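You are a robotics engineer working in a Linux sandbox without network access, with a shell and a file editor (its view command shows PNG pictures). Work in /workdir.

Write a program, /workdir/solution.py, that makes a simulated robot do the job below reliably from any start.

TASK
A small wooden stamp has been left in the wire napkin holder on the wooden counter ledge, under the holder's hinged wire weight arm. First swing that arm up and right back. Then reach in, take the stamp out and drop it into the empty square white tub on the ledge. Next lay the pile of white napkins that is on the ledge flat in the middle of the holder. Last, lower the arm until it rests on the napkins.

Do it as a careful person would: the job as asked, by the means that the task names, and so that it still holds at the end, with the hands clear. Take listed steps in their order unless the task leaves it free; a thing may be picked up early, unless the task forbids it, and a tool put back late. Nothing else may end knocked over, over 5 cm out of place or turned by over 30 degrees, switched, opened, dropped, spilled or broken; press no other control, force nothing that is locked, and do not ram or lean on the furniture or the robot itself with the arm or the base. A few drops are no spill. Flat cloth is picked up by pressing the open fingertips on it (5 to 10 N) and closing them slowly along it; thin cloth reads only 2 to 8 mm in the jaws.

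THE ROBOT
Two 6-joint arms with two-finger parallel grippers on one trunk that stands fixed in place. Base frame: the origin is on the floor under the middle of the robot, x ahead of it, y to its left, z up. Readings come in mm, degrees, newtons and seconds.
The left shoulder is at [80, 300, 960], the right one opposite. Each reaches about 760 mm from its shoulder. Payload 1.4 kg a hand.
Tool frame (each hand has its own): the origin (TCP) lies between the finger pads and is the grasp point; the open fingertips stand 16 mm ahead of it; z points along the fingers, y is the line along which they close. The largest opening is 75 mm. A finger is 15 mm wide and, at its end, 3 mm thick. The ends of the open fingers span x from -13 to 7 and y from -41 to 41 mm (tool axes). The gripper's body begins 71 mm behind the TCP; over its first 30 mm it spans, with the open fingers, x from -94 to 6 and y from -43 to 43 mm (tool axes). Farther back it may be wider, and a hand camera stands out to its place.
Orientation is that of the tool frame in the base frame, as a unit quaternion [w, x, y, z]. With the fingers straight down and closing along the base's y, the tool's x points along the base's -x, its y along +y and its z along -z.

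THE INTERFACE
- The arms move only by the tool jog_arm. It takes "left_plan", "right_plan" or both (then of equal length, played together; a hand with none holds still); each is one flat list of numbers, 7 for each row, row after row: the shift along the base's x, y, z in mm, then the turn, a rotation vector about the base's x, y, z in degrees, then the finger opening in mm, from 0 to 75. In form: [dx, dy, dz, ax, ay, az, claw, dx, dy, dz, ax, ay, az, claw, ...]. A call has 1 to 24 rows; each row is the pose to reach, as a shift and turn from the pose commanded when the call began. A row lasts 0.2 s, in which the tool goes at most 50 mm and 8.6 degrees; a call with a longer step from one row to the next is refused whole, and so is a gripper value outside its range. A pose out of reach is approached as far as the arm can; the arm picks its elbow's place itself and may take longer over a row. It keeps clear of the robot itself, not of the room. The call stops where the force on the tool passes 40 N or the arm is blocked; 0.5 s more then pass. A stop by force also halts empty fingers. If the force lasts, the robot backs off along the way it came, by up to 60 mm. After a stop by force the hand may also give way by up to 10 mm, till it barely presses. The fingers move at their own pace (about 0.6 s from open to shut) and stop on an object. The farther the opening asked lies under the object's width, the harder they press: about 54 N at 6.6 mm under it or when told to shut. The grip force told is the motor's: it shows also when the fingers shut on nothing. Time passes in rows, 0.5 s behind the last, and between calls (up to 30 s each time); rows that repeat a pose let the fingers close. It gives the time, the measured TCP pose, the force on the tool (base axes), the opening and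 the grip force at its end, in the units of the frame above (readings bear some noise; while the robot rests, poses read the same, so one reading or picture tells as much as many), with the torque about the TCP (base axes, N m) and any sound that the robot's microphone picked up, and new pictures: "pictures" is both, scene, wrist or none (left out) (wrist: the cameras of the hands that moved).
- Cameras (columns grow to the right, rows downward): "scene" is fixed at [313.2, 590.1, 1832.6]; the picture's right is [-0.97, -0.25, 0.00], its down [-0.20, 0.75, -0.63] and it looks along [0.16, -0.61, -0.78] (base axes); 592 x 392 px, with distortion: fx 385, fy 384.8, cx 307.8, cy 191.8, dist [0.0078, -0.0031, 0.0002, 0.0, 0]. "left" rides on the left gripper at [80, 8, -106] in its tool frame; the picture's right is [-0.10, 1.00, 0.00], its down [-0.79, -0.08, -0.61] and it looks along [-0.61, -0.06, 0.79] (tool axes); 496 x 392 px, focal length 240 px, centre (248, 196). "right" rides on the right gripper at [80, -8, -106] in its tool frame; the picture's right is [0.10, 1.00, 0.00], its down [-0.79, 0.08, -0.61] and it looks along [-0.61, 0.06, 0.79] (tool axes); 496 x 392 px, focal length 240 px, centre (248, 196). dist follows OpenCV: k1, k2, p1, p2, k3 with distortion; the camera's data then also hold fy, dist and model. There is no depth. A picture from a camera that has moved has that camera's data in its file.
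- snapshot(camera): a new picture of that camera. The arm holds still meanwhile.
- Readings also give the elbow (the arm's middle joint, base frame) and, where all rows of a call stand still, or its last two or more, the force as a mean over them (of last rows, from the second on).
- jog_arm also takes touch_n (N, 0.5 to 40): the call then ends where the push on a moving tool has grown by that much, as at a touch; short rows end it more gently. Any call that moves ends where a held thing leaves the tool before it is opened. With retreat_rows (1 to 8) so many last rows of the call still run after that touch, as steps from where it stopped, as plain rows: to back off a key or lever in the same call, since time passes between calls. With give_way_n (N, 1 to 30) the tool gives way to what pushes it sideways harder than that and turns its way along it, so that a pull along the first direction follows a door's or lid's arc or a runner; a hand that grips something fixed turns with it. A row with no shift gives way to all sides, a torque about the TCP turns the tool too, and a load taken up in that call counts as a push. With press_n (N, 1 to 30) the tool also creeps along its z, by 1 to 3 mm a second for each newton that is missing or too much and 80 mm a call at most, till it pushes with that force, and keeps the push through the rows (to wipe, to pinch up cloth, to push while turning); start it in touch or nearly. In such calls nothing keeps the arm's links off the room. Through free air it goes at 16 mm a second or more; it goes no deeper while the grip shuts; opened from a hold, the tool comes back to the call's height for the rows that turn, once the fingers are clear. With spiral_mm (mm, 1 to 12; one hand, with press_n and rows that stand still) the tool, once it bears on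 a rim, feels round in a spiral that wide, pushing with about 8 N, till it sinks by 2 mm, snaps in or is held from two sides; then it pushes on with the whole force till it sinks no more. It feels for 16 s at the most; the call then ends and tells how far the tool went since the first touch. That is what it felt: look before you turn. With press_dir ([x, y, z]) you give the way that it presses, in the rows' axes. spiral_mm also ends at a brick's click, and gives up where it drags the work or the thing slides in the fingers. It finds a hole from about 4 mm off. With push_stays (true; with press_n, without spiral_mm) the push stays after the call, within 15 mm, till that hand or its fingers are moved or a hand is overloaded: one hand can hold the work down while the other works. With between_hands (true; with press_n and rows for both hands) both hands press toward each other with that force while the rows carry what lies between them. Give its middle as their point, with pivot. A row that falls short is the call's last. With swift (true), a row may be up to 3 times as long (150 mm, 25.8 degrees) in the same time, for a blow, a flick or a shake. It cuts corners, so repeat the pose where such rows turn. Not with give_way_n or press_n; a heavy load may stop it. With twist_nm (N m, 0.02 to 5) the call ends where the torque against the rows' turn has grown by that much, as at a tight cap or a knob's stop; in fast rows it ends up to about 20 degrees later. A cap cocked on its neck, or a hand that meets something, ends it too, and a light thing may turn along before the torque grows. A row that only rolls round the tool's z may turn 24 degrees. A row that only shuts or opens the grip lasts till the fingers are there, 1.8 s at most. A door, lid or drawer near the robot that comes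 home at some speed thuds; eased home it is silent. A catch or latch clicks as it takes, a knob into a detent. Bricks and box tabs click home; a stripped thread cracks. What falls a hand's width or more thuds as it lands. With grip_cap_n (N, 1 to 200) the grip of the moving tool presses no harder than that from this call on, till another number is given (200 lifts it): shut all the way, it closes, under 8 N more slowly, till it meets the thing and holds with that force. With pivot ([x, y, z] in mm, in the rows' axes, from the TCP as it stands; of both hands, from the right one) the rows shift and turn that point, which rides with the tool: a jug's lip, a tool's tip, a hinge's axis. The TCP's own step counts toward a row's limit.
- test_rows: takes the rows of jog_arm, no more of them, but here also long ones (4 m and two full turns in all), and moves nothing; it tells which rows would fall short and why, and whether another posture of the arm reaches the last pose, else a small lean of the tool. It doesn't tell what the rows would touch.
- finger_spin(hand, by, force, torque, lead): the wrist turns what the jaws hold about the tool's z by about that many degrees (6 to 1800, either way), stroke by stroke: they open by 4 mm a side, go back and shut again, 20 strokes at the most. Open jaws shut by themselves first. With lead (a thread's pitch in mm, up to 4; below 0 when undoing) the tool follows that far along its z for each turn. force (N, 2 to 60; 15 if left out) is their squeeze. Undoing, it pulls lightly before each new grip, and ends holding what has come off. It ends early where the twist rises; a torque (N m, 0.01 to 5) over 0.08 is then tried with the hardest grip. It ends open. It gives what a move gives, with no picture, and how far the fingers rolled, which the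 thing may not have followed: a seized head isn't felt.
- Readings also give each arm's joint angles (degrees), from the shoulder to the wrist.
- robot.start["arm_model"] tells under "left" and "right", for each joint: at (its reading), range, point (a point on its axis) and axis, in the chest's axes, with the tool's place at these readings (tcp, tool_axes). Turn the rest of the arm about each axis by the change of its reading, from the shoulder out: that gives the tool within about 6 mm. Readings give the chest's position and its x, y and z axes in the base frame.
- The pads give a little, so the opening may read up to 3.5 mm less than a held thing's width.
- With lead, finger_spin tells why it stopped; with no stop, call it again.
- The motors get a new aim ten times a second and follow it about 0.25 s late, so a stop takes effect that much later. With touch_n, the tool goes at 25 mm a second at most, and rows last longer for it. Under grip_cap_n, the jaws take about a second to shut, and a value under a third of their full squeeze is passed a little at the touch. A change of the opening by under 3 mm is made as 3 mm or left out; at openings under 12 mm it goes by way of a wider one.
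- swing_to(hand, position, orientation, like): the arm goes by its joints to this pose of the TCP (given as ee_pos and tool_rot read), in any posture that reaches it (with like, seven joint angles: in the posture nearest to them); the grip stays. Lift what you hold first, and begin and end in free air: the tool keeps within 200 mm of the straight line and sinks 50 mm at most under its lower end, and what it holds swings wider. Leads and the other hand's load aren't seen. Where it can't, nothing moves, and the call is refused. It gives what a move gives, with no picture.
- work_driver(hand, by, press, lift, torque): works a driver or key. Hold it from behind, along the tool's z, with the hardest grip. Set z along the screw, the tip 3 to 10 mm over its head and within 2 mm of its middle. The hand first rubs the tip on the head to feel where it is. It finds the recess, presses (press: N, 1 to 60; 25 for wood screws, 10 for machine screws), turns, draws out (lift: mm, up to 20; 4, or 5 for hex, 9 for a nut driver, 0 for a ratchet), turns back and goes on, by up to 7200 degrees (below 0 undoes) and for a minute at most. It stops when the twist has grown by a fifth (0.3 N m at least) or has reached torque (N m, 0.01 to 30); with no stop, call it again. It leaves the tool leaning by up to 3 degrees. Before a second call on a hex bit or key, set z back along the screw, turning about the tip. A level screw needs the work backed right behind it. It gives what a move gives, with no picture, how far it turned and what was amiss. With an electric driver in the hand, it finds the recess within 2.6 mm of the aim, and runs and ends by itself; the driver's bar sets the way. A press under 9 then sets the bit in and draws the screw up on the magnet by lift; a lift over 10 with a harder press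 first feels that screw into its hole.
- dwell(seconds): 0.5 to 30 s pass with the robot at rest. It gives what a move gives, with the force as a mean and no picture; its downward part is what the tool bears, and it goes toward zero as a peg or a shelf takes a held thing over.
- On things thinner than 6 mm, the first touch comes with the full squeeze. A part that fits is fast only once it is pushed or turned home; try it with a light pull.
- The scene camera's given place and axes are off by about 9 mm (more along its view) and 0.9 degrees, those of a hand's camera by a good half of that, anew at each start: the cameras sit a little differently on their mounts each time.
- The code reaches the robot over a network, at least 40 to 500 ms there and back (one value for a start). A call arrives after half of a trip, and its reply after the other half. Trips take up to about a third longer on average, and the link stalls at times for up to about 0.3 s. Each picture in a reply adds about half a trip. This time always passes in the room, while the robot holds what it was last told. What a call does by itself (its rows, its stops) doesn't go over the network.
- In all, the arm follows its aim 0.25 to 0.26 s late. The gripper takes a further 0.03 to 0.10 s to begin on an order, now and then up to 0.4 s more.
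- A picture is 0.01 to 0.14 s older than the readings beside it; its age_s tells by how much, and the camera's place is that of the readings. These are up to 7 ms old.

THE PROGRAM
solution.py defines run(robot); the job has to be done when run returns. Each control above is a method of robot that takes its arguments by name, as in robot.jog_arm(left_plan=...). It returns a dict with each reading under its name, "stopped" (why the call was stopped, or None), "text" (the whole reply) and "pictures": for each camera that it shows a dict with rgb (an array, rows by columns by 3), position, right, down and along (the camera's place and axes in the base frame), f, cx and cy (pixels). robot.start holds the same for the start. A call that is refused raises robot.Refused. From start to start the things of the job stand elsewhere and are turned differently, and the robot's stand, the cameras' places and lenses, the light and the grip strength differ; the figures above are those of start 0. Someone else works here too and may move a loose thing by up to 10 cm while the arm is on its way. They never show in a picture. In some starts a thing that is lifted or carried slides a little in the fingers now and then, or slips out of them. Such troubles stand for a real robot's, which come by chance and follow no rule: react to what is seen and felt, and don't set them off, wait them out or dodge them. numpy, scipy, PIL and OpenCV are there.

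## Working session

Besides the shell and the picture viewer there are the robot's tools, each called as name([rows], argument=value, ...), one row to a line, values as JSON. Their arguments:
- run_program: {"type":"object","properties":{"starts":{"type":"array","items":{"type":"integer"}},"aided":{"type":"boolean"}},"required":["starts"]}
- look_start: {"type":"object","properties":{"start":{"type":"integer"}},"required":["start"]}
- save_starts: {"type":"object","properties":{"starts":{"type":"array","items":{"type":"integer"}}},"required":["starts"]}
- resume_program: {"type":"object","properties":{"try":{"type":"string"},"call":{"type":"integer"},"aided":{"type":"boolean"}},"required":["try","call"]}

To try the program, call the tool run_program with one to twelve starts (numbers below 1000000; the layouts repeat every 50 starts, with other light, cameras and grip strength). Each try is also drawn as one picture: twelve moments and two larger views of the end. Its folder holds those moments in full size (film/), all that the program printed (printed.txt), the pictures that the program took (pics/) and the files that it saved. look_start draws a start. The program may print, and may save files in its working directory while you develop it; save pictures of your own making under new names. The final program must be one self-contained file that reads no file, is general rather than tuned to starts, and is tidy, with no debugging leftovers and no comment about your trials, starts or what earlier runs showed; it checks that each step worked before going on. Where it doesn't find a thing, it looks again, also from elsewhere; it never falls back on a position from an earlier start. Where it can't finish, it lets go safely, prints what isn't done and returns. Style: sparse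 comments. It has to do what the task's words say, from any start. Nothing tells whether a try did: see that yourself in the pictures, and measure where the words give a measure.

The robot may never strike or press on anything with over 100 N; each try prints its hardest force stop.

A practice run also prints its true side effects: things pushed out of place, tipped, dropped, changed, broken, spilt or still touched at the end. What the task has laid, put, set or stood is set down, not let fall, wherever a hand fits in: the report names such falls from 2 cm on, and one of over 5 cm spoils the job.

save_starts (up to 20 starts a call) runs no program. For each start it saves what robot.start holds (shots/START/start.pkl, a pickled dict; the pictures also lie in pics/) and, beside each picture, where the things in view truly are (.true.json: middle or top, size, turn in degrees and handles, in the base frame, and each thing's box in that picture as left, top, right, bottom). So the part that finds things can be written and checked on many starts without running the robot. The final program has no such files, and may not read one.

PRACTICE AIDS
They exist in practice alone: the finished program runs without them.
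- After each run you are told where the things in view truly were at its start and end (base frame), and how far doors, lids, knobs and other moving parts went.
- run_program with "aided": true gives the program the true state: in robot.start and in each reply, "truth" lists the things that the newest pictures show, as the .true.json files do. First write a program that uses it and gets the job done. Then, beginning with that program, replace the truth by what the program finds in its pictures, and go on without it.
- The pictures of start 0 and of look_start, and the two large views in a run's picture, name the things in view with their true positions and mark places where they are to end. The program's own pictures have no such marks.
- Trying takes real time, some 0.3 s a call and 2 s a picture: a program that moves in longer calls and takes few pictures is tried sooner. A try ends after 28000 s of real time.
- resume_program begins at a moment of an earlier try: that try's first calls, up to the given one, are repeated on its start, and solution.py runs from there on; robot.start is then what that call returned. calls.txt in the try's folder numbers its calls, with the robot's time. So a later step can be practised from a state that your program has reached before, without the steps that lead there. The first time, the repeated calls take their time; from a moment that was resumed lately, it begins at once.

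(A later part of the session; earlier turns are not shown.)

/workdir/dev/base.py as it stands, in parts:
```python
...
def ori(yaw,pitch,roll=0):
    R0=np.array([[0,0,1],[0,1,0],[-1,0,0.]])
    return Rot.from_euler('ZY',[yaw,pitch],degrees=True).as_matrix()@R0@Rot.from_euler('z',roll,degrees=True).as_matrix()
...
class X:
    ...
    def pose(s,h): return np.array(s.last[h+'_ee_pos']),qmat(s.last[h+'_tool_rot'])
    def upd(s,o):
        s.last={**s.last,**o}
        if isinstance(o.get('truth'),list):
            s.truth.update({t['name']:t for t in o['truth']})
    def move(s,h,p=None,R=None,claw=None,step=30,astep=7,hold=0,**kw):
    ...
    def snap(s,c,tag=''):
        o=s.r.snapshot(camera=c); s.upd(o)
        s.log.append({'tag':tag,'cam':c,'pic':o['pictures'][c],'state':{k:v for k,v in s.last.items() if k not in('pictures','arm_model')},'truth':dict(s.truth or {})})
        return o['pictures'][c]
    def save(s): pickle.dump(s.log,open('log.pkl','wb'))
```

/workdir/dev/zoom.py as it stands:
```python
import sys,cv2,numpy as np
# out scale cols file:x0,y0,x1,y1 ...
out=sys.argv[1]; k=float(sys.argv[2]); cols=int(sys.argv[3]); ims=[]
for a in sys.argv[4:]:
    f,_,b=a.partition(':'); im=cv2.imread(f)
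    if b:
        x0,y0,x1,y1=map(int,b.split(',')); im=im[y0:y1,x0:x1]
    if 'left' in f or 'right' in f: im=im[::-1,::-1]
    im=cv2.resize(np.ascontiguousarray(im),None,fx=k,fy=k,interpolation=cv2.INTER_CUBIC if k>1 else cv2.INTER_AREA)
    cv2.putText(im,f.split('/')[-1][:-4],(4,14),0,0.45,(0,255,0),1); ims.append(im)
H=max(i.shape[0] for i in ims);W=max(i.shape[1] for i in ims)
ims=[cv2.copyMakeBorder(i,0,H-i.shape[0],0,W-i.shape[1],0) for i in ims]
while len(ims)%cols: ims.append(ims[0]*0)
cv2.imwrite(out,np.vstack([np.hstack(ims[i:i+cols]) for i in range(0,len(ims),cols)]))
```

View /workdir/pics/a.png

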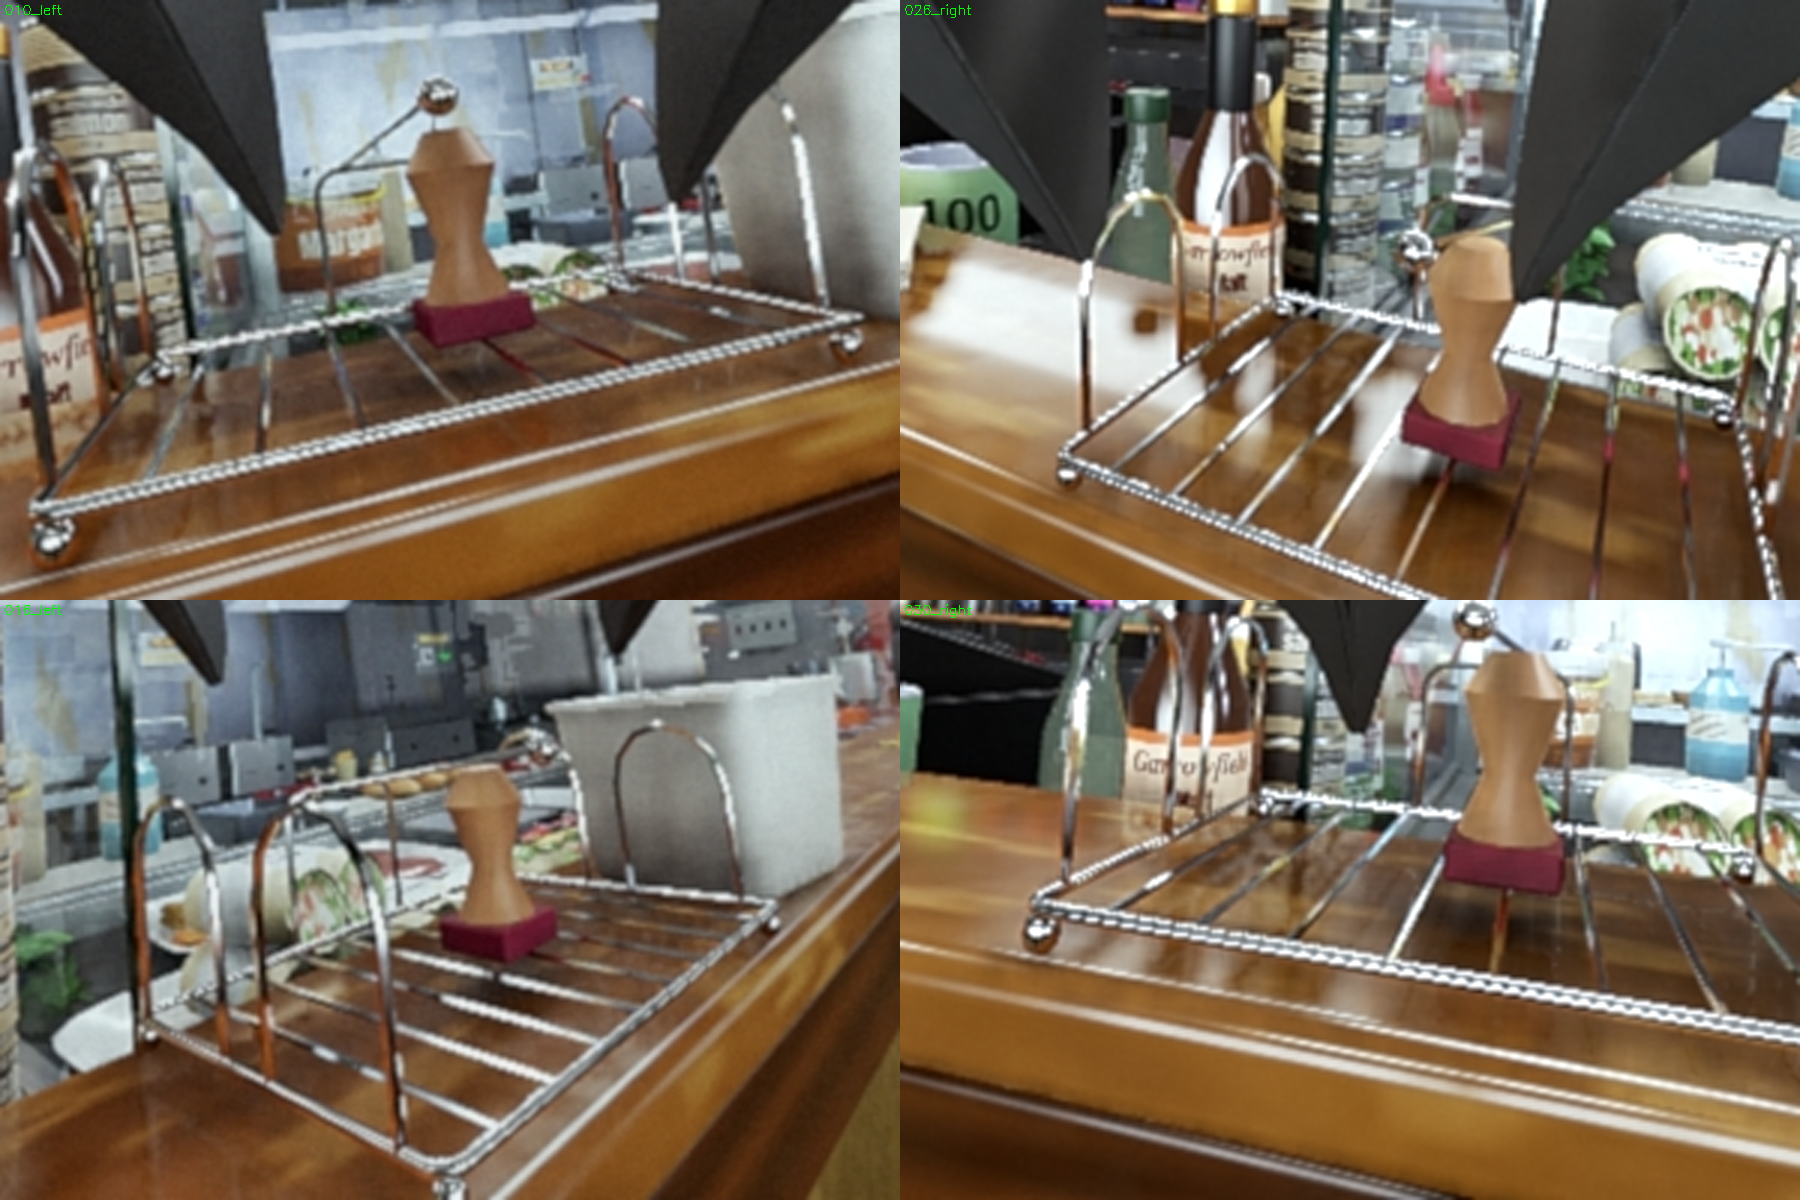

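```bash
cd /workdir; cat dev/base.py > solution.py; cat >> solution.py <<'E'
def run(robot):
    x=X(robot)
    try:
        for h,sg in(('left',1),('right',-1)):
            x.move(h,[290,300*sg,1000],ori(0,85))
            x.move(h,[380,290*sg,1110],ori(0,60))
        x.move('right',[400,30,1060],ori(75,35)); 
        N=np.array(x.truth['napkin pile']['centre'])
        h='left'
        x.move(h,N+[-50,0,80],ori(0,65)); x.snap(h)
        x.move(h,N+[0,0,50],ori(0,68)); x.snap(h)
        o=x.move(h,N+[0,0,0],touch_n=8,step=5); print(o['text'][:300]); x.snap(h); x.snap('right')
        o=robot.jog_arm(left_plan=[v for c in np.linspace(75,0,16) for v in [0,0,0,0,0,0,float(c)]],press_n=8); x.upd(o); print(o['text'][:700])
        x.snap(h); x.snap('right')
        x.move(h,x.pose(h)[0]+[0,0,50],step=8); x.snap(h); x.snap('right')
        print(x.truth['napkin pile'])
    finally: x.save()
E
```

```text
(no output)
```

run_program(starts=[0], aided=true)

```text
start 0: the program ran to its end; ended at 23 s after 18 calls; force stops 0; side effects: none; picture: runs/006_start0/film.png
truly, at the start (base frame, mm): napkin weight arm middle [543.0, -18.0, 1040.0], turned to 32.1 degrees (shut 0.0, open 130.0); loyalty stamp middle [535.0, -28.0, 1004.0], turned 1.0 degrees; plastic tub middle [525.0, -200.0, 1006.0], turned 83.0 degrees; napkin pile middle [526.0, 330.0, 964.0], turned 50.0 degrees; wire napkin holder middle [537.0, -18.0, 1001.0], turned 1.0 degrees; tip tin middle [669.0, 389.0, 924.0], turned -49.0 degrees; vinegar bottle middle [667.0, 151.0, 989.0], turned -54.0 degrees; oil bottle middle [701.0, 238.0, 954.0], turned 1.0 degrees
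truly, at the end (base frame, mm): napkin weight arm middle [543.0, -18.0, 1040.0], turned to 32.1 degrees (shut 0.0, open 130.0); loyalty stamp middle [535.0, -28.0, 1004.0], turned 1.0 degrees; plastic tub middle [543.0, -247.0, 1006.0], turned 83.0 degrees; napkin pile middle [531.0, 297.0, 964.0], turned 49.0 degrees; wire napkin holder middle [537.0, -18.0, 1001.0], turned 1.0 degrees; tip tin middle [669.0, 389.0, 924.0], turned -49.0 degrees; oil bottle middle [701.0, 238.0, 954.0], turned 1.0 degrees; vinegar bottle middle [667.0, 151.0, 989.0], turned -54.0 degrees; sauce bottle middle [782.0, 216.0, 979.0], turned -49.0 degrees; wrapped slice middle [711.0, 562.0, 1112.0], turned 1.0 degrees; salmon tin middle [747.0, 120.0, 1036.0], turned -56.0 degrees; salmon tin middle [747.0, 120.0, 997.0], turned -31.0 degrees; salmon tin middle [747.0, 120.0, 959.0], turned -21.0 degrees; salmon tin middle [748.0, 120.0, 1075.0], turned -89.0 degrees; salmon tin middle [748.0, 120.0, 1114.0], turned -6.0 degrees; salmon tin middle [747.0, 120.0, 920.0], turned -24.0 degrees
truly, parts that move: napkin weight arm turns from 0 (shut) to 130 (open) degrees: 32.1 at the start, 32.1 to 32.1 on the way, 32.1 at the end
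0.1]
left t3.2 [ 377.9  290.8 1113.2] err [-2.1  0.8  3.2] [0.  0.2 0. ] F [-4.7, 1.5, -6.1] w 75.1 0.1 None [1.9, -1.1, 0.0, 76.6, 74.7, 90.9, 1.7]
right t4.7 [ 289.3 -300.1  996.4] err [-0.7 -0.1 -3.6] [0.1 0.6 0.1] F [-1.8, 0.5, -3.8] w 75.1 0.1 None [0.0, -3.7, 0.0, 103.8, 75.5, 89.9, -0.1]
right t6.4 [ 377.9 -291.5 1112.9] err [-2.1 -1.5  2.9] [ 0.  -0.1  0. ] F [-3.2, 0.1, -4.4] w 75.1 0.0 None [1.8, -1.5, 0.0, 77.1, 74.3, 90.9, 1.6]
right t9.6 [ 400.5   26.7 1059.8] err [ 0.5 -3.3 -0.2] [ 0.3  0.5 -0.6] F [-5.4, -3.6, -2.9] w 75.1 0.1 None [35.1, 12.0, 0.0, 86.6, 33.5, 58.3, -24.7]
left t11.3 [ 475.5  327.6 1045.9] err [-0.5 -2.4  1.9] [-0.  -0.7  0.2] F [-8.1, -1.0, -5.7] w 75.1 0.1 None [-4.2, 20.1, 0.0, 66.7, 67.6, 88.2, -3.5]
left t12.8 [ 528.   330.3 1016. ] err [2.  0.3 2. ] [-0.1 -0.4 -0. ] F [-10.0, -0.5, -4.6] w 75.1 0.0 None [-3.9, 37.5, 0.0, 46.4, 73.7, 88.4, -3.7]
left t14.3 [ 528.9  330.5 1016.3] err [ 2.9  0.5 52.3] [-0.1 -0.1 -0. ] F [-3.7, -0.4, -2.5] w 75.1 0.0 stopped in row 3 (left hand): the force on the tool changed by as much as was asked; the commanded pose now lies on the row's line, as far along as the tool got [-4.0, 37.8, 0.0, 45.9, 73.9, 88.3, -3.7]
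clock: 14.3
left_ee_pos: [528.9, 330.5, 1016.3]
left_tool_rot: [0.195, 0.0, 0.981, -0.002]
left_ft_force: [-3.7, -0.4, -2.5]
left_moment: [-0.01, -0.05, -0.05]
left_width: 75.1
left_gripper_force: 0.0
left_joint angles: [-4.0, 37.8, 0.0, 45.9, 73.9, 88.3, -3.7]
left_elbow: [240.9, 313.0, 1169.1]
rig
clock: 19.2
left_ee_pos: [546.8, 332.3, 988.9]
left_tool_rot: [0.207, -0.001, 0.978, 0.003]
left_ft_force: [-3.7, -0.2, 4.4]
left_mean force: [-0.35, 0.16, 3.48]
left_moment: [0.03, 0.15, -0.01]
left_width: 0.0
left_gripper_force: 41.5
left_joint angles: [-4.0, 38.9, 0.0, 50.8, 66.4, 88.6, -3.7]
left_elbow: [245.0, 313.1, 1165.0]
right_ee_pos: [400.7, 26.2, 1059.8]
right_tool_rot: [0.366, -0.533, 0.708, 0.283]
right_ft_force: [0.0, -0.1, 0.7]
right_mean force: [0.06, -0.25, -0.06]
right_moment: [0.01, -0.02, 0.02]
right_width: 75.1
right_gripper_force: 0.1
right_joint angles: [35.0, 12.0, 0.0, 86.6, 33.6, 58.4, -24.7]
right_elbow: [120.9, -256.9, 1218.2]
left joints allow a turn about the to
left t22.0 [ 547.8  333.9 1020.6] err [  1.    1.6 -18.3] [ 0.4  1.3 -0. ] F [-6.2, -0.2, -2.9] w 74.8 0.1 None [-3.9, 48.3, 0.0, 26.1, 83.0, 89.2, -3.7]
{'name': 'napkin pile', 'centre': [531.0, 297.0, 964.0], 'size': [100.0, 105.0, 16.0], 'yaw': 49.0, 'tilt': 0, 'foot_top_z': [956.0, 972.0]}
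```

```bash
cd /workdir; P=$(ls -d runs/* | tail -1); echo $P; cut -c1-250 $P/printed.txt | head -12; python3 dev/zoom.py pics/a.png 1 4 $(ls $P/pics/*.png | grep -v 000_)
```

```text
runs/006_start0
left t1.4 [289.6 300.2 995.6] err [-0.4  0.2 -4.4] [ 0.   0.5 -0.1] F [-0.3, -0.1, -1.1] w 75.1 0.1 None [0.0, -3.7, 0.0, 104.0, 75.2, 90.0, -0.1]
left t3.2 [ 377.9  290.8 1113.2] err [-2.1  0.8  3.2] [0.  0.2 0. ] F [-4.7, 1.5, -6.1] w 75.1 0.1 None [1.9, -1.1, 0.0, 76.6, 74.7, 90.9, 1.7]
right t4.7 [ 289.3 -300.1  996.4] err [-0.7 -0.1 -3.6] [0.1 0.6 0.1] F [-1.8, 0.5, -3.8] w 75.1 0.1 None [0.0, -3.7, 0.0, 103.8, 75.5, 89.9, -0.1]
right t6.4 [ 377.9 -291.5 1112.9] err [-2.1 -1.5  2.9] [ 0.  -0.1  0. ] F [-3.2, 0.1, -4.4] w 75.1 0.0 None [1.8, -1.5, 0.0, 77.1, 74.3, 90.9, 1.6]
right t9.6 [ 400.5   26.7 1059.8] err [ 0.5 -3.3 -0.2] [ 0.3  0.5 -0.6] F [-5.4, -3.6, -2.9] w 75.1 0.1 None [35.1, 12.0, 0.0, 86.6, 33.5, 58.3, -24.7]
left t11.3 [ 475.5  327.6 1045.9] err [-0.5 -2.4  1.9] [-0.  -0.7  0.2] F [-8.1, -1.0, -5.7] w 75.1 0.1 None [-4.2, 20.1, 0.0, 66.7, 67.6, 88.2, -3.5]
left t12.8 [ 528.   330.3 1016. ] err [2.  0.3 2. ] [-0.1 -0.4 -0. ] F [-10.0, -0.5, -4.6] w 75.1 0.0 None [-3.9, 37.5, 0.0, 46.4, 73.7, 88.4, -3.7]
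left t14.3 [ 528.9  330.5 1016.3] err [ 2.9  0.5 52.3] [-0.1 -0.1 -0. ] F [-3.7, -0.4, -2.5] w 75.1 0.0 stopped in row 3 (left hand): the force on the tool changed by as much as was asked; the commanded pose now lies on the row's line, as far along a
clock: 14.3
left_ee_pos: [528.9, 330.5, 1016.3]
left_tool_rot: [0.195, 0.0, 0.981, -0.002]
left_ft_force: [-3.7, -0.4, -2.5]
```

View /workdir/pics/a.png

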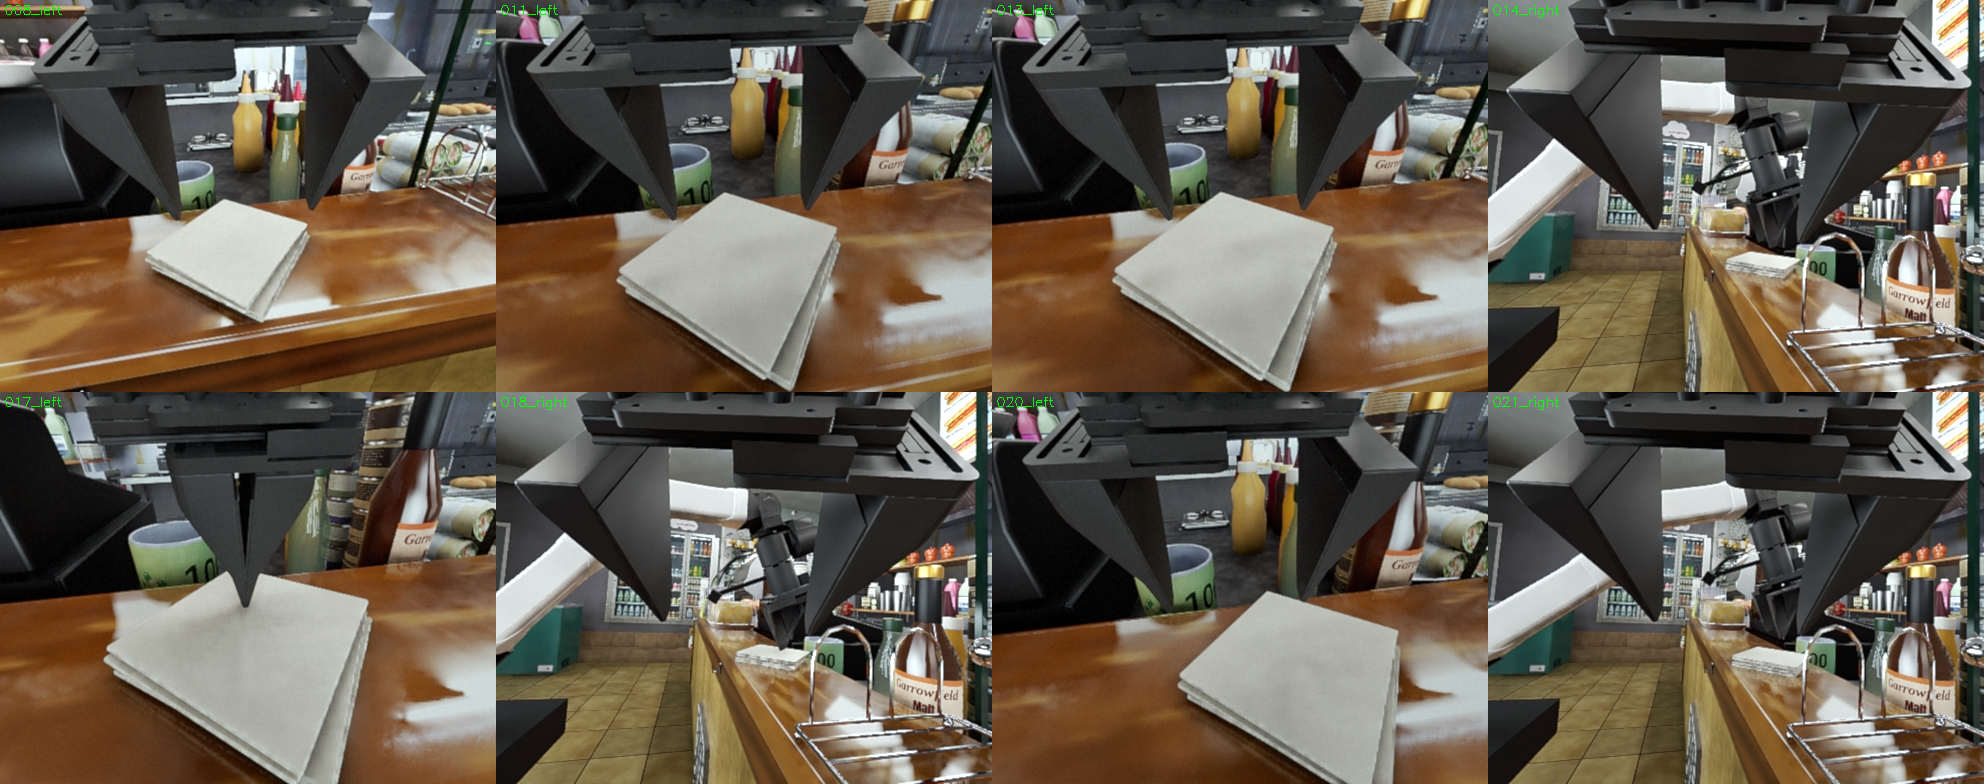

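```bash
cd /workdir; cat dev/base.py > solution.py; cat >> solution.py <<'E'
def run(robot):
    x=X(robot)
    T=x.truth['wire napkin holder']; H=np.array(T['centre']); H[2]=T['foot_top_z'][0]; yw=T['yaw']
    Rh=Rot.from_euler('z',yw,degrees=True).as_matrix()
    W=lambda *p:H+Rh@np.array(p,float)
    try:
        for h,sg in(('left',1),('right',-1)):
            x.move(h,[290,300*sg,1000],ori(0,85))
            x.move(h,[H[0]-170,290*sg,1100],ori(0,65)); x.snap(h,'survey')
        x.snap('scene')
        for h,sg in(('left',1),('right',-1)):
            x.move(h,W(-130,110*sg,150),ori(-30*sg,60)); x.snap(h,'h')
            x.move(h,W(-100,40*sg,130),ori(-25*sg,50)); x.snap(h,'h')
            x.move(h,W(-30,20*sg,150),ori(-25*sg,35)); x.snap(h,'h')
            x.move(h,W(-90,20*sg,90),ori(-20*sg,40)); x.snap(h,'h')
            x.move(h,W(-90,-50*sg,70),ori(-20*sg,35)); x.snap(h,'h')
            x.move(h,W(-120,60*sg,130),ori(-40*sg,45)); x.snap(h,'h')
            if h=='left':
                x.move(h,W(-20,110*sg,130),ori(-75*sg,45)); x.snap(h,'h')
                x.move(h,W(-120,110*sg,150),ori(-40*sg,45))
            x.move(h,[H[0]-170,290*sg,1100],ori(0,65))
        if abs(H[0]-537)<1:
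            x.move('right',[330,-60,1100],ori(85,40))
            x.move('left',[390,120,1170],ori(0,0)); x.snap('right','g')
            x.move('left',[390,120,1130],ori(0,0,90)); x.snap('right','g'); x.snap('left','g')
            x.move('left',claw=0,hold=2); x.snap('right','g')
            x.move('left',[390,120,1130],ori(0,0,0),claw=75)
            x.move('left',[390,120,1130],ori(0,0,-90)); x.snap('right','g')
    finally: x.save()
E
```

```text
(no output)
```

run_program(starts=[0,6,21], aided=true)

```text
start 0: the program ran to its end; ended at 58 s after 47 calls; force stops 0; side effects: none; picture: runs/007_start0/film.png
truly, at the start (base frame, mm): napkin weight arm middle [543.0, -18.0, 1040.0], turned to 32.1 degrees (shut 0.0, open 130.0); loyalty stamp middle [535.0, -28.0, 1004.0], turned 1.0 degrees; plastic tub middle [525.0, -200.0, 1006.0], turned 83.0 degrees; napkin pile middle [526.0, 330.0, 964.0], turned 50.0 degrees; wire napkin holder middle [537.0, -18.0, 1001.0], turned 1.0 degrees; tip tin middle [669.0, 389.0, 924.0], turned -49.0 degrees; vinegar bottle middle [667.0, 151.0, 989.0], turned -54.0 degrees; oil bottle middle [701.0, 238.0, 954.0], turned 1.0 degrees
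truly, at the end (base frame, mm): napkin weight arm middle [543.0, -18.0, 1040.0], turned to 32.1 degrees (shut 0.0, open 130.0); loyalty stamp middle [535.0, -28.0, 1004.0], turned 1.0 degrees; plastic tub middle [553.0, -264.0, 1006.0], turned 82.0 degrees; napkin pile middle [526.0, 330.0, 964.0], turned 50.0 degrees; wire napkin holder middle [537.0, -18.0, 1001.0], turned 1.0 degrees; vinegar bottle middle [667.0, 151.0, 989.0], turned -54.0 degrees; salmon tin middle [748.0, 120.0, 1114.0], turned -6.0 degrees; salmon tin middle [748.0, 120.0, 1075.0], turned -89.0 degrees; salmon tin middle [747.0, 120.0, 1036.0], turned -56.0 degrees; salmon tin middle [747.0, 120.0, 997.0], turned -31.0 degrees; oil bottle middle [701.0, 238.0, 954.0], turned 1.0 degrees; salmon tin middle [747.0, 120.0, 959.0], turned -21.0 degrees; salmon tin middle [747.0, 120.0, 920.0], turned -24.0 degrees; salmon tin middle [748.0, 120.0, 881.0], turned -65.0 degrees; sauce bottle middle [782.0, 216.0, 979.0], turned -49.0 degrees; tip tin middle [669.0, 389.0, 924.0], turned -49.0 degrees
truly, parts that move: napkin weight arm turns from 0 (shut) to 130 (open) degrees: 32.1 at the start, 32.1 to 32.1 on the way, 32.1 at the end
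2] [-0.4  0.2  1. ] F [0.0, -0.2, -3.4] w 75.1 0.1 None [35.8, 9.4, 0.0, 80.2, 45.5, 87.4, -2.0]
left t20.7 [ 508.    89.1 1096.1] err [-7.1 -2.5 10.1] [-0.7 -1.1  2.3] F [0.0, -0.5, -1.2] w 75.1 0.0 None [16.8, 43.3, 0.0, 22.6, 83.4, 53.8, -46.0]
left t22.7 [ 415.9   91.7 1098.4] err [ 0.8  1.8 -7.6] [-0.1  1.5 -0.7] F [3.7, -0.3, 1.9] w 75.1 0.0 None [27.3, 4.6, 0.0, 80.7, 51.6, 80.1, -9.0]
left t24.9 [ 365.2  287.2 1104. ] err [-1.8 -2.8  4. ] [ 0.2 -1.  -0.5] F [0.1, -0.9, 0.2] w 75.1 0.1 None [2.7, -0.9, 0.0, 77.5, 77.5, 91.1, 1.9]
right t26.8 [ 409.  -131.8 1106.9] err [ 0.1 -1.5  0.9] [-0.  -0.1 -0.8] F [-5.8, -3.5, -6.2] w 75.1 0.0 None [25.3, 14.0, 0.0, 61.0, 74.9, 88.1, -3.4]
right t28.6 [ 438.3  -58.  1087.8] err [0.6 1.7 1.8] [ 0.  -0.3  0.8] F [5.2, 2.3, 3.6] w 75.1 0.1 None [34.0, 15.5, 0.0, 68.4, 56.1, 95.3, 6.1]
right t30.3 [ 504.2  -37.  1104.9] err [-3.2  1.5 -1.1] [ 0.1  0.8 -0.3] F [-5.3, -2.7, -3.9] w 75.1 0.0 None [32.0, 18.9, 0.0, 68.4, 38.6, 95.6, 4.6]
right t32.0 [ 452.8  -39.8 1043.4] err [ 5.4 -0.2 -2.6] [-0.6 -0.2  0.4] F [5.0, 3.4, 2.8] w 75.1 0.1 None [37.2, 10.5, 0.0, 90.2, 30.6, 103.2, 10.6]
right t33.6 [ 442.8   27.  1025.9] err [-3.3 -3.4 -0.1] [-0.2  0.2 -0.1] F [1.4, 0.3, 0.2] w 75.1 0.1 None [46.1, 15.8, 0.0, 90.4, 22.1, 111.1, 15.8]
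right t35.6 [ 420.3  -74.9 1081.8] err [ 2.2  5.2 -4.2] [ 0.6  0.1 -0.8] F [-0.2, 0.3, -3.3] w 75.1 0.0 None [29.9, 4.7, 0.0, 85.4, 45.1, 83.1, -6.2]
right t38.3 [ 366.5 -290.8 1106.3] err [-0.5 -0.8  6.3] [ 0.3 -0.8  0.7] F [-5.0, 0.7, -5.9] w 75.1 0.1 None [1.7, -0.3, 0.0, 76.3, 78.2, 90.2, 1.1]
right t41.6 [ 329.7  -64.5 1099.5] err [-0.3 -4.5 -0.5] [-0.8  0.2 -1. ] F [-4.1, -1.9, -4.5] w 75.1 0.2 None [28.2, -1.2, 0.0, 86.6, 61.6, 51.1, -44.0]
left t44.4 [ 391.4  123.3 1173.6] err [1.4 3.3 3.6] [-1.1  0.3  0. ] F [0.7, 0.9, 2.9] w 75.1 0.1 None [46.7, -23.3, 0.0, 123.3, -9.5, 136.7, 1.4]
left t48.3 [ 390.1  119.3 1129.2] err [ 0.1 -0.7 -0.8] [-0.2 -0.3 -0.1] F [-0.3, 3.9, 0.9] w 75.1 0.1 None [53.9, -11.2, 0.0, 136.2, -35.5, 143.8, -90.3]
left t50.8 [ 390.1  119.3 1129.6] err [0.  0.  0.4] [ 0.2 -0.   0. ] F [0.1, 0.5, 3.1] w 0.0 41.8 None [53.9, -11.2, 0.0, 136.2, -35.6, 143.8, -90.5]
left t54.5 [ 390.6  118.1 1129.3] err [ 0.6 -1.9 -0.7] [ 0.9 -0.3  0.2] F [1.0, -2.5, 0.2] w 74.8 0.0 None [48.2, -21.9, 0.0, 133.2, -21.7, 138.3, -1.1]
left t57.9 [ 388.   119.9 1129.5] err [-2.  -0.1 -0.5] [-0.  -0.5 -0.5] F [-0.5, 0.4, 3.4] w 74.8 0.0 None [39.8, -28.8, 0.0, 147.2, -28.9, 129.5, 89.7]

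start 6: the program ran to its end; ended at 35 s after 36 calls; force stops 0; side effects: none; picture: runs/007_start6/film.png
truly, at the start (base frame, mm): napkin weight arm middle [530.0, 28.0, 1031.0], turned to 32.1 degrees (shut 0.0, open 130.0); loyalty stamp middle [522.0, 18.0, 995.0], turned 1.0 degrees; plastic tub middle [521.0, -282.0, 997.0], turned -50.0 degrees; napkin pile middle [497.0, 341.0, 955.0], turned -125.0 degrees; wire napkin holder middle [524.0, 28.0, 992.0], turned 1.0 degrees; vinegar bottle middle [654.0, 197.0, 980.0], turned -54.0 degrees; tip tin middle [655.0, 435.0, 915.0], turned -49.0 degrees; oil bottle middle [688.0, 284.0, 945.0], turned 1.0 degrees
truly, at the end (base frame, mm): napkin weight arm middle [530.0, 28.0, 1031.0], turned to 32.1 degrees (shut 0.0, open 130.0); loyalty stamp middle [522.0, 18.0, 995.0], turned 1.0 degrees; plastic tub middle [521.0, -282.0, 997.0], turned -50.0 degrees; napkin pile middle [497.0, 341.0, 955.0], turned -125.0 degrees; wire napkin holder middle [524.0, 28.0, 992.0], turned 1.0 degrees; vinegar bottle middle [654.0, 197.0, 980.0], turned -54.0 degrees; oil bottle middle [688.0, 284.0, 945.0], turned 1.0 degrees; tip tin middle [655.0, 435.0, 915.0], turned -49.0 degrees; salmon tin middle [735.0, 166.0, 1106.0], turned -6.0 degrees; salmon tin middle [736.0, 166.0, 1067.0], turned -88.0 degrees; salmon tin middle [734.0, 166.0, 1028.0], turned -56.0 degrees; salmon tin middle [735.0, 166.0, 989.0], turned -30.0 degrees; salmon tin middle [734.0, 166.0, 950.0], turned -21.0 degrees; salmon tin middle [734.0, 166.0, 911.0], turned -24.0 degrees; sauce bottle middle [769.0, 262.0, 970.0], turned -49.0 degrees
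truly, parts that move: napkin weight arm turns from 0 (shut) to 130 (open) degrees: 32.1 at the start, 32.1 to 32.1 on the way, 32.1 at the end
6] err [-0.8 -1.6  2.6] [ 0.2 -1.   0.5] F [-3.2, -0.7, -3.8] w 75.0 0.1 None [1.7, -3.7, 0.0, 80.5, 77.3, 90.3, 1.2]
left t9.0 [ 390.3  138.6 1096.7] err [-1.8  2.9 -0.3] [0.4 0.1 0.8] F [1.9, 0.1, 1.3] w 75.0 0.1 None [25.8, 8.2, 0.0, 70.7, 71.4, 88.6, -3.1]
left t10.4 [ 423.7   63.3 1083.9] err [ 0.4 -2.9  6.9] [-0.5 -0.4 -0.6] F [-0.4, 0.6, 1.8] w 75.0 0.1 None [34.4, 11.2, 0.0, 75.0, 53.5, 95.4, 6.8]
left t11.8 [ 491.3   45.8 1095.2] err [-2.4 -1.7 -1.8] [-0.2  0.3 -0. ] F [2.2, -3.3, 3.5] w 75.0 0.0 None [32.0, 13.9, 0.0, 77.6, 33.8, 95.5, 4.2]
left t13.2 [ 439.6   45.9 1031.4] err [ 5.9 -0.5 -5.6] [ 0.6  0.2 -0.5] F [5.4, -3.1, 2.3] w 75.0 0.0 None [37.6, 7.6, 0.0, 96.2, 28.0, 103.4, 11.0]
left t14.6 [ 431.9  -20.  1019.8] err [-3.   3.6  2.8] [-0.1  0.   0.2] F [1.5, -0.4, 1.3] w 75.0 0.0 None [46.5, 13.0, 0.0, 95.4, 19.7, 111.5, 16.2]
left t16.4 [ 404.8   83.2 1068.9] err [ 1.8 -2.7 -8.1] [0.2 0.2 0.5] F [0.2, -1.8, -1.8] w 75.0 0.0 None [30.3, 0.7, 0.0, 92.3, 42.7, 83.6, -6.7]
left t18.5 [ 498.2  138.2 1088.8] err [-3.9  0.6 11.8] [-0.2 -0.5 -0.1] F [-6.8, -0.6, -4.8] w 75.0 0.0 None [10.6, 36.6, 0.0, 35.4, 84.1, 50.3, -56.0]
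left t20.5 [ 407.9  137.2 1092.6] err [ 5.8  1.3 -4.4] [-0.6 -0.2 -0.4] F [4.1, 0.3, 3.0] w 75.0 0.0 None [20.5, -2.8, 0.0, 90.4, 48.7, 75.7, -13.9]
left t22.5 [ 351.4  287.  1098.7] err [-2.6 -3.  -1.3] [-0.2  0.2 -0.2] F [-3.4, -0.6, -4.5] w 75.0 0.1 None [2.8, -3.4, 0.0, 80.8, 77.7, 90.9, 2.4]
right t24.7 [ 393.9  -86.4 1098.2] err [-2.  -2.1  1.2] [ 0.   0.4 -0.9] F [-6.7, -5.4, -7.3] w 75.0 0.0 None [32.9, 15.6, 0.0, 61.1, 73.7, 91.6, 3.4]
right t26.1 [ 427.4  -12.3 1081.3] err [2.7 1.4 4.3] [ 0.1 -0.6  0.8] F [1.3, 0.8, 4.6] w 75.0 0.0 None [40.4, 19.9, 0.0, 64.2, 56.4, 99.5, 11.1]
right t27.6 [ 492.4    9.9 1093.4] err [-2.   2.4 -3.6] [0.1 0.5 0.1] F [-5.7, -4.1, -3.8] w 75.0 0.0 None [38.3, 22.6, 0.0, 66.1, 37.6, 100.5, 8.0]
right t29.0 [ 437.1    4.8 1032.4] err [ 2.7 -1.6 -4.6] [-0.9  0.5 -0.2] F [4.1, 4.2, 3.4] w 75.0 0.0 None [43.8, 15.3, 0.0, 86.1, 32.2, 108.3, 15.6]
right t30.5 [ 430.4   73.4 1019.5] err [-2.7 -3.   2.5] [ 0.2 -0.3  0.2] F [-0.5, -2.8, -0.1] w 75.0 0.1 None [51.6, 21.8, 0.0, 83.8, 23.5, 115.4, 19.3]
right t32.4 [ 409.5  -28.4 1069.7] err [ 4.4  5.7 -7.3] [-0.   0.4 -0.9] F [-0.8, 0.6, -4.1] w 75.0 0.0 None [37.4, 8.2, 0.0, 84.1, 43.0, 88.6, -1.1]
right t35.0 [ 352.1 -291.4 1109.4] err [-1.9 -1.4  9.4] [ 0.3 -1.1  0.4] F [-3.9, 0.9, -5.5] w 75.0 0.0 None [1.6, -3.3, 0.0, 78.4, 78.8, 90.3, 1.2]

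start 21: the program ran to its end; ended at 40 s after 36 calls; force stops 0; side effects: none; picture: runs/007_start21/film.png
truly, at the start (base frame, mm): napkin weight arm middle [538.0, -71.0, 1040.0], turned to 32.1 degrees (shut 0.0, open 130.0); loyalty stamp middle [529.0, -81.0, 1005.0], turned -5.0 degrees; plastic tub middle [487.0, -434.0, 1007.0], turned -123.0 degrees; napkin pile middle [566.0, 223.0, 965.0], turned -95.0 degrees; wire napkin holder middle [532.0, -71.0, 1002.0], turned -5.0 degrees; tip tin middle [702.0, 322.0, 924.0], turned -55.0 degrees; vinegar bottle middle [678.0, 85.0, 990.0], turned -60.0 degrees
truly, at the end (base frame, mm): napkin weight arm middle [538.0, -71.0, 1040.0], turned to 32.1 degrees (shut 0.0, open 130.0); loyalty stamp middle [529.0, -81.0, 1005.0], turned -5.0 degrees; plastic tub middle [487.0, -434.0, 1007.0], turned -123.0 degrees; napkin pile middle [566.0, 223.0, 965.0], turned -95.0 degrees; wire napkin holder middle [532.0, -71.0, 1002.0], turned -5.0 degrees; tip tin middle [702.0, 322.0, 924.0], turned -55.0 degrees; vinegar bottle middle [678.0, 85.0, 990.0], turned -60.0 degrees; oil bottle middle [720.0, 168.0, 954.0], turned -5.0 degrees
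truly, parts that move: napkin weight arm turns from 0 (shut) to 130 (open) degrees: 32.1 at the start, 32.1 to 32.1 on the way, 32.1 at the end
-0.2  3.9] [ 0.  -1.1  0. ] F [2.4, -1.0, 4.3] w 74.9 0.1 None [2.2, -2.0, 0.0, 78.5, 77.4, 91.0, 1.9]
left t10.4 [ 413.5   51.9 1106.4] err [ 1.4  2.  -0.6] [-0.2 -0.5  0.6] F [3.3, -1.8, 2.1] w 74.9 0.0 None [35.8, 26.4, 0.0, 43.9, 79.3, 93.2, 5.4]
left t12.1 [ 434.8  -19.7 1088.1] err [-1.1  2.7  1.1] [ 0.7  0.4 -0.5] F [-7.7, 7.2, -7.8] w 74.9 0.0 None [43.1, 30.9, 0.0, 45.4, 65.8, 101.3, 13.4]
left t13.9 [ 500.4  -51.2 1111.1] err [-3.5 -2.7  4.1] [-1.  -0.2 -0.2] F [-2.1, 0.7, -0.1] w 74.9 0.0 None [41.6, 32.8, 0.0, 47.0, 45.6, 103.1, 10.1]
left t15.7 [ 448.4  -42.9 1035.5] err [  4.3   0.3 -11.5] [ 1.3  0.7 -0.4] F [5.5, -5.0, 1.9] w 74.9 0.1 None [46.3, 23.9, 0.0, 73.4, 37.0, 109.8, 17.0]
left t17.4 [ 434.5 -108.6 1033.1] err [-3.5  4.4  6.1] [-0.2 -0.4  0.1] F [-4.7, 8.1, -2.8] w 74.9 0.1 None [54.0, 29.5, 0.0, 69.5, 30.8, 117.4, 21.0]
left t19.6 [ 420.7   -8.4 1078.9] err [ 3.  -7.6 -8.1] [0.2 0.6 0.5] F [0.0, -0.9, -2.5] w 74.9 0.1 None [40.7, 16.5, 0.0, 71.5, 47.5, 90.8, 1.1]
left t22.0 [ 503.8   35.1 1096.8] err [-17.9  -5.2   9.8] [-1.2 -0.7  5.7] F [-3.8, 1.2, -1.3] w 74.9 0.1 None [23.8, 46.3, 0.0, 17.9, 79.4, 59.2, -35.2]
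left t24.1 [ 426.2   50.7 1098.9] err [ 4.2  1.7 -8.1] [ 0.3  0.8 -0.3] F [5.8, -3.2, 5.0] w 74.9 0.0 None [32.8, 10.8, 0.0, 73.9, 51.4, 84.6, -5.1]
left t26.7 [ 358.7  286.7 1102.1] err [-3.3 -3.3  2.1] [ 0.1 -0.2  0. ] F [2.6, 0.0, -0.4] w 74.9 0.1 None [2.9, -1.8, 0.0, 78.7, 77.9, 91.3, 2.6]
right t28.5 [ 393.6 -171.6 1106.7] err [ 0.7 -2.3 -0.3] [-0.3  0.1 -0.7] F [-4.8, -3.2, -5.0] w 74.9 0.1 None [20.0, 7.2, 0.0, 69.3, 74.1, 85.6, -8.2]
right t30.2 [ 429.6  -99.8 1090.2] err [0.7 2.3 3.2] [ 0.3 -0.4  0.5] F [2.0, 0.6, 3.2] w 74.9 0.0 None [29.0, 8.5, 0.0, 76.6, 54.5, 92.1, 2.7]
right t32.0 [ 498.7  -88.2 1107.6] err [-1.7  0.1  0.6] [-0.2  0.2 -0.1] F [-5.8, -2.0, -2.3] w 74.9 0.0 None [26.1, 11.4, 0.0, 77.7, 36.1, 91.0, 0.5]
right t33.9 [ 446.3  -84.  1040.2] err [ 5.7 -0.9 -6.8] [-0.2  0.6  0.3] F [0.9, -0.7, -0.6] w 74.9 0.0 None [31.6, 4.1, 0.0, 98.1, 29.0, 98.5, 7.5]
right t35.6 [ 442.1  -16.9 1030. ] err [-4.6 -3.6  3. ] [-0.4  0.  -0.1] F [1.6, -0.1, 0.5] w 74.9 0.0 None [41.5, 8.8, 0.0, 98.2, 20.3, 107.7, 12.7]
right t37.8 [ 410.1 -114.3 1081.1] err [ 2.9  6.  -5.9] [ 0.7  0.3 -0.7] F [-2.9, 0.2, -4.2] w 74.9 0.1 None [24.5, -1.0, 0.0, 91.3, 45.6, 79.0, -10.1]
right t40.4 [ 360.7 -288.8 1106.5] err [-1.3  1.2  6.5] [-0.1 -0.8  1.1] F [-5.3, -0.8, -6.1] w 74.9 0.0 None [2.3, -1.5, 0.0, 77.4, 78.3, 90.6, 1.1]
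```

```bash
cd /workdir; ls runs; P=$(ls -d runs/*start0 | tail -1); echo $P; python3 dev/zoom.py pics/a.png 1.7 2 $(ls $P/pics/*right.png | tail -4)
```

```text
002_start1
005_start0
006_start0
007_start0
007_start21
007_start6
runs/007_start0
```

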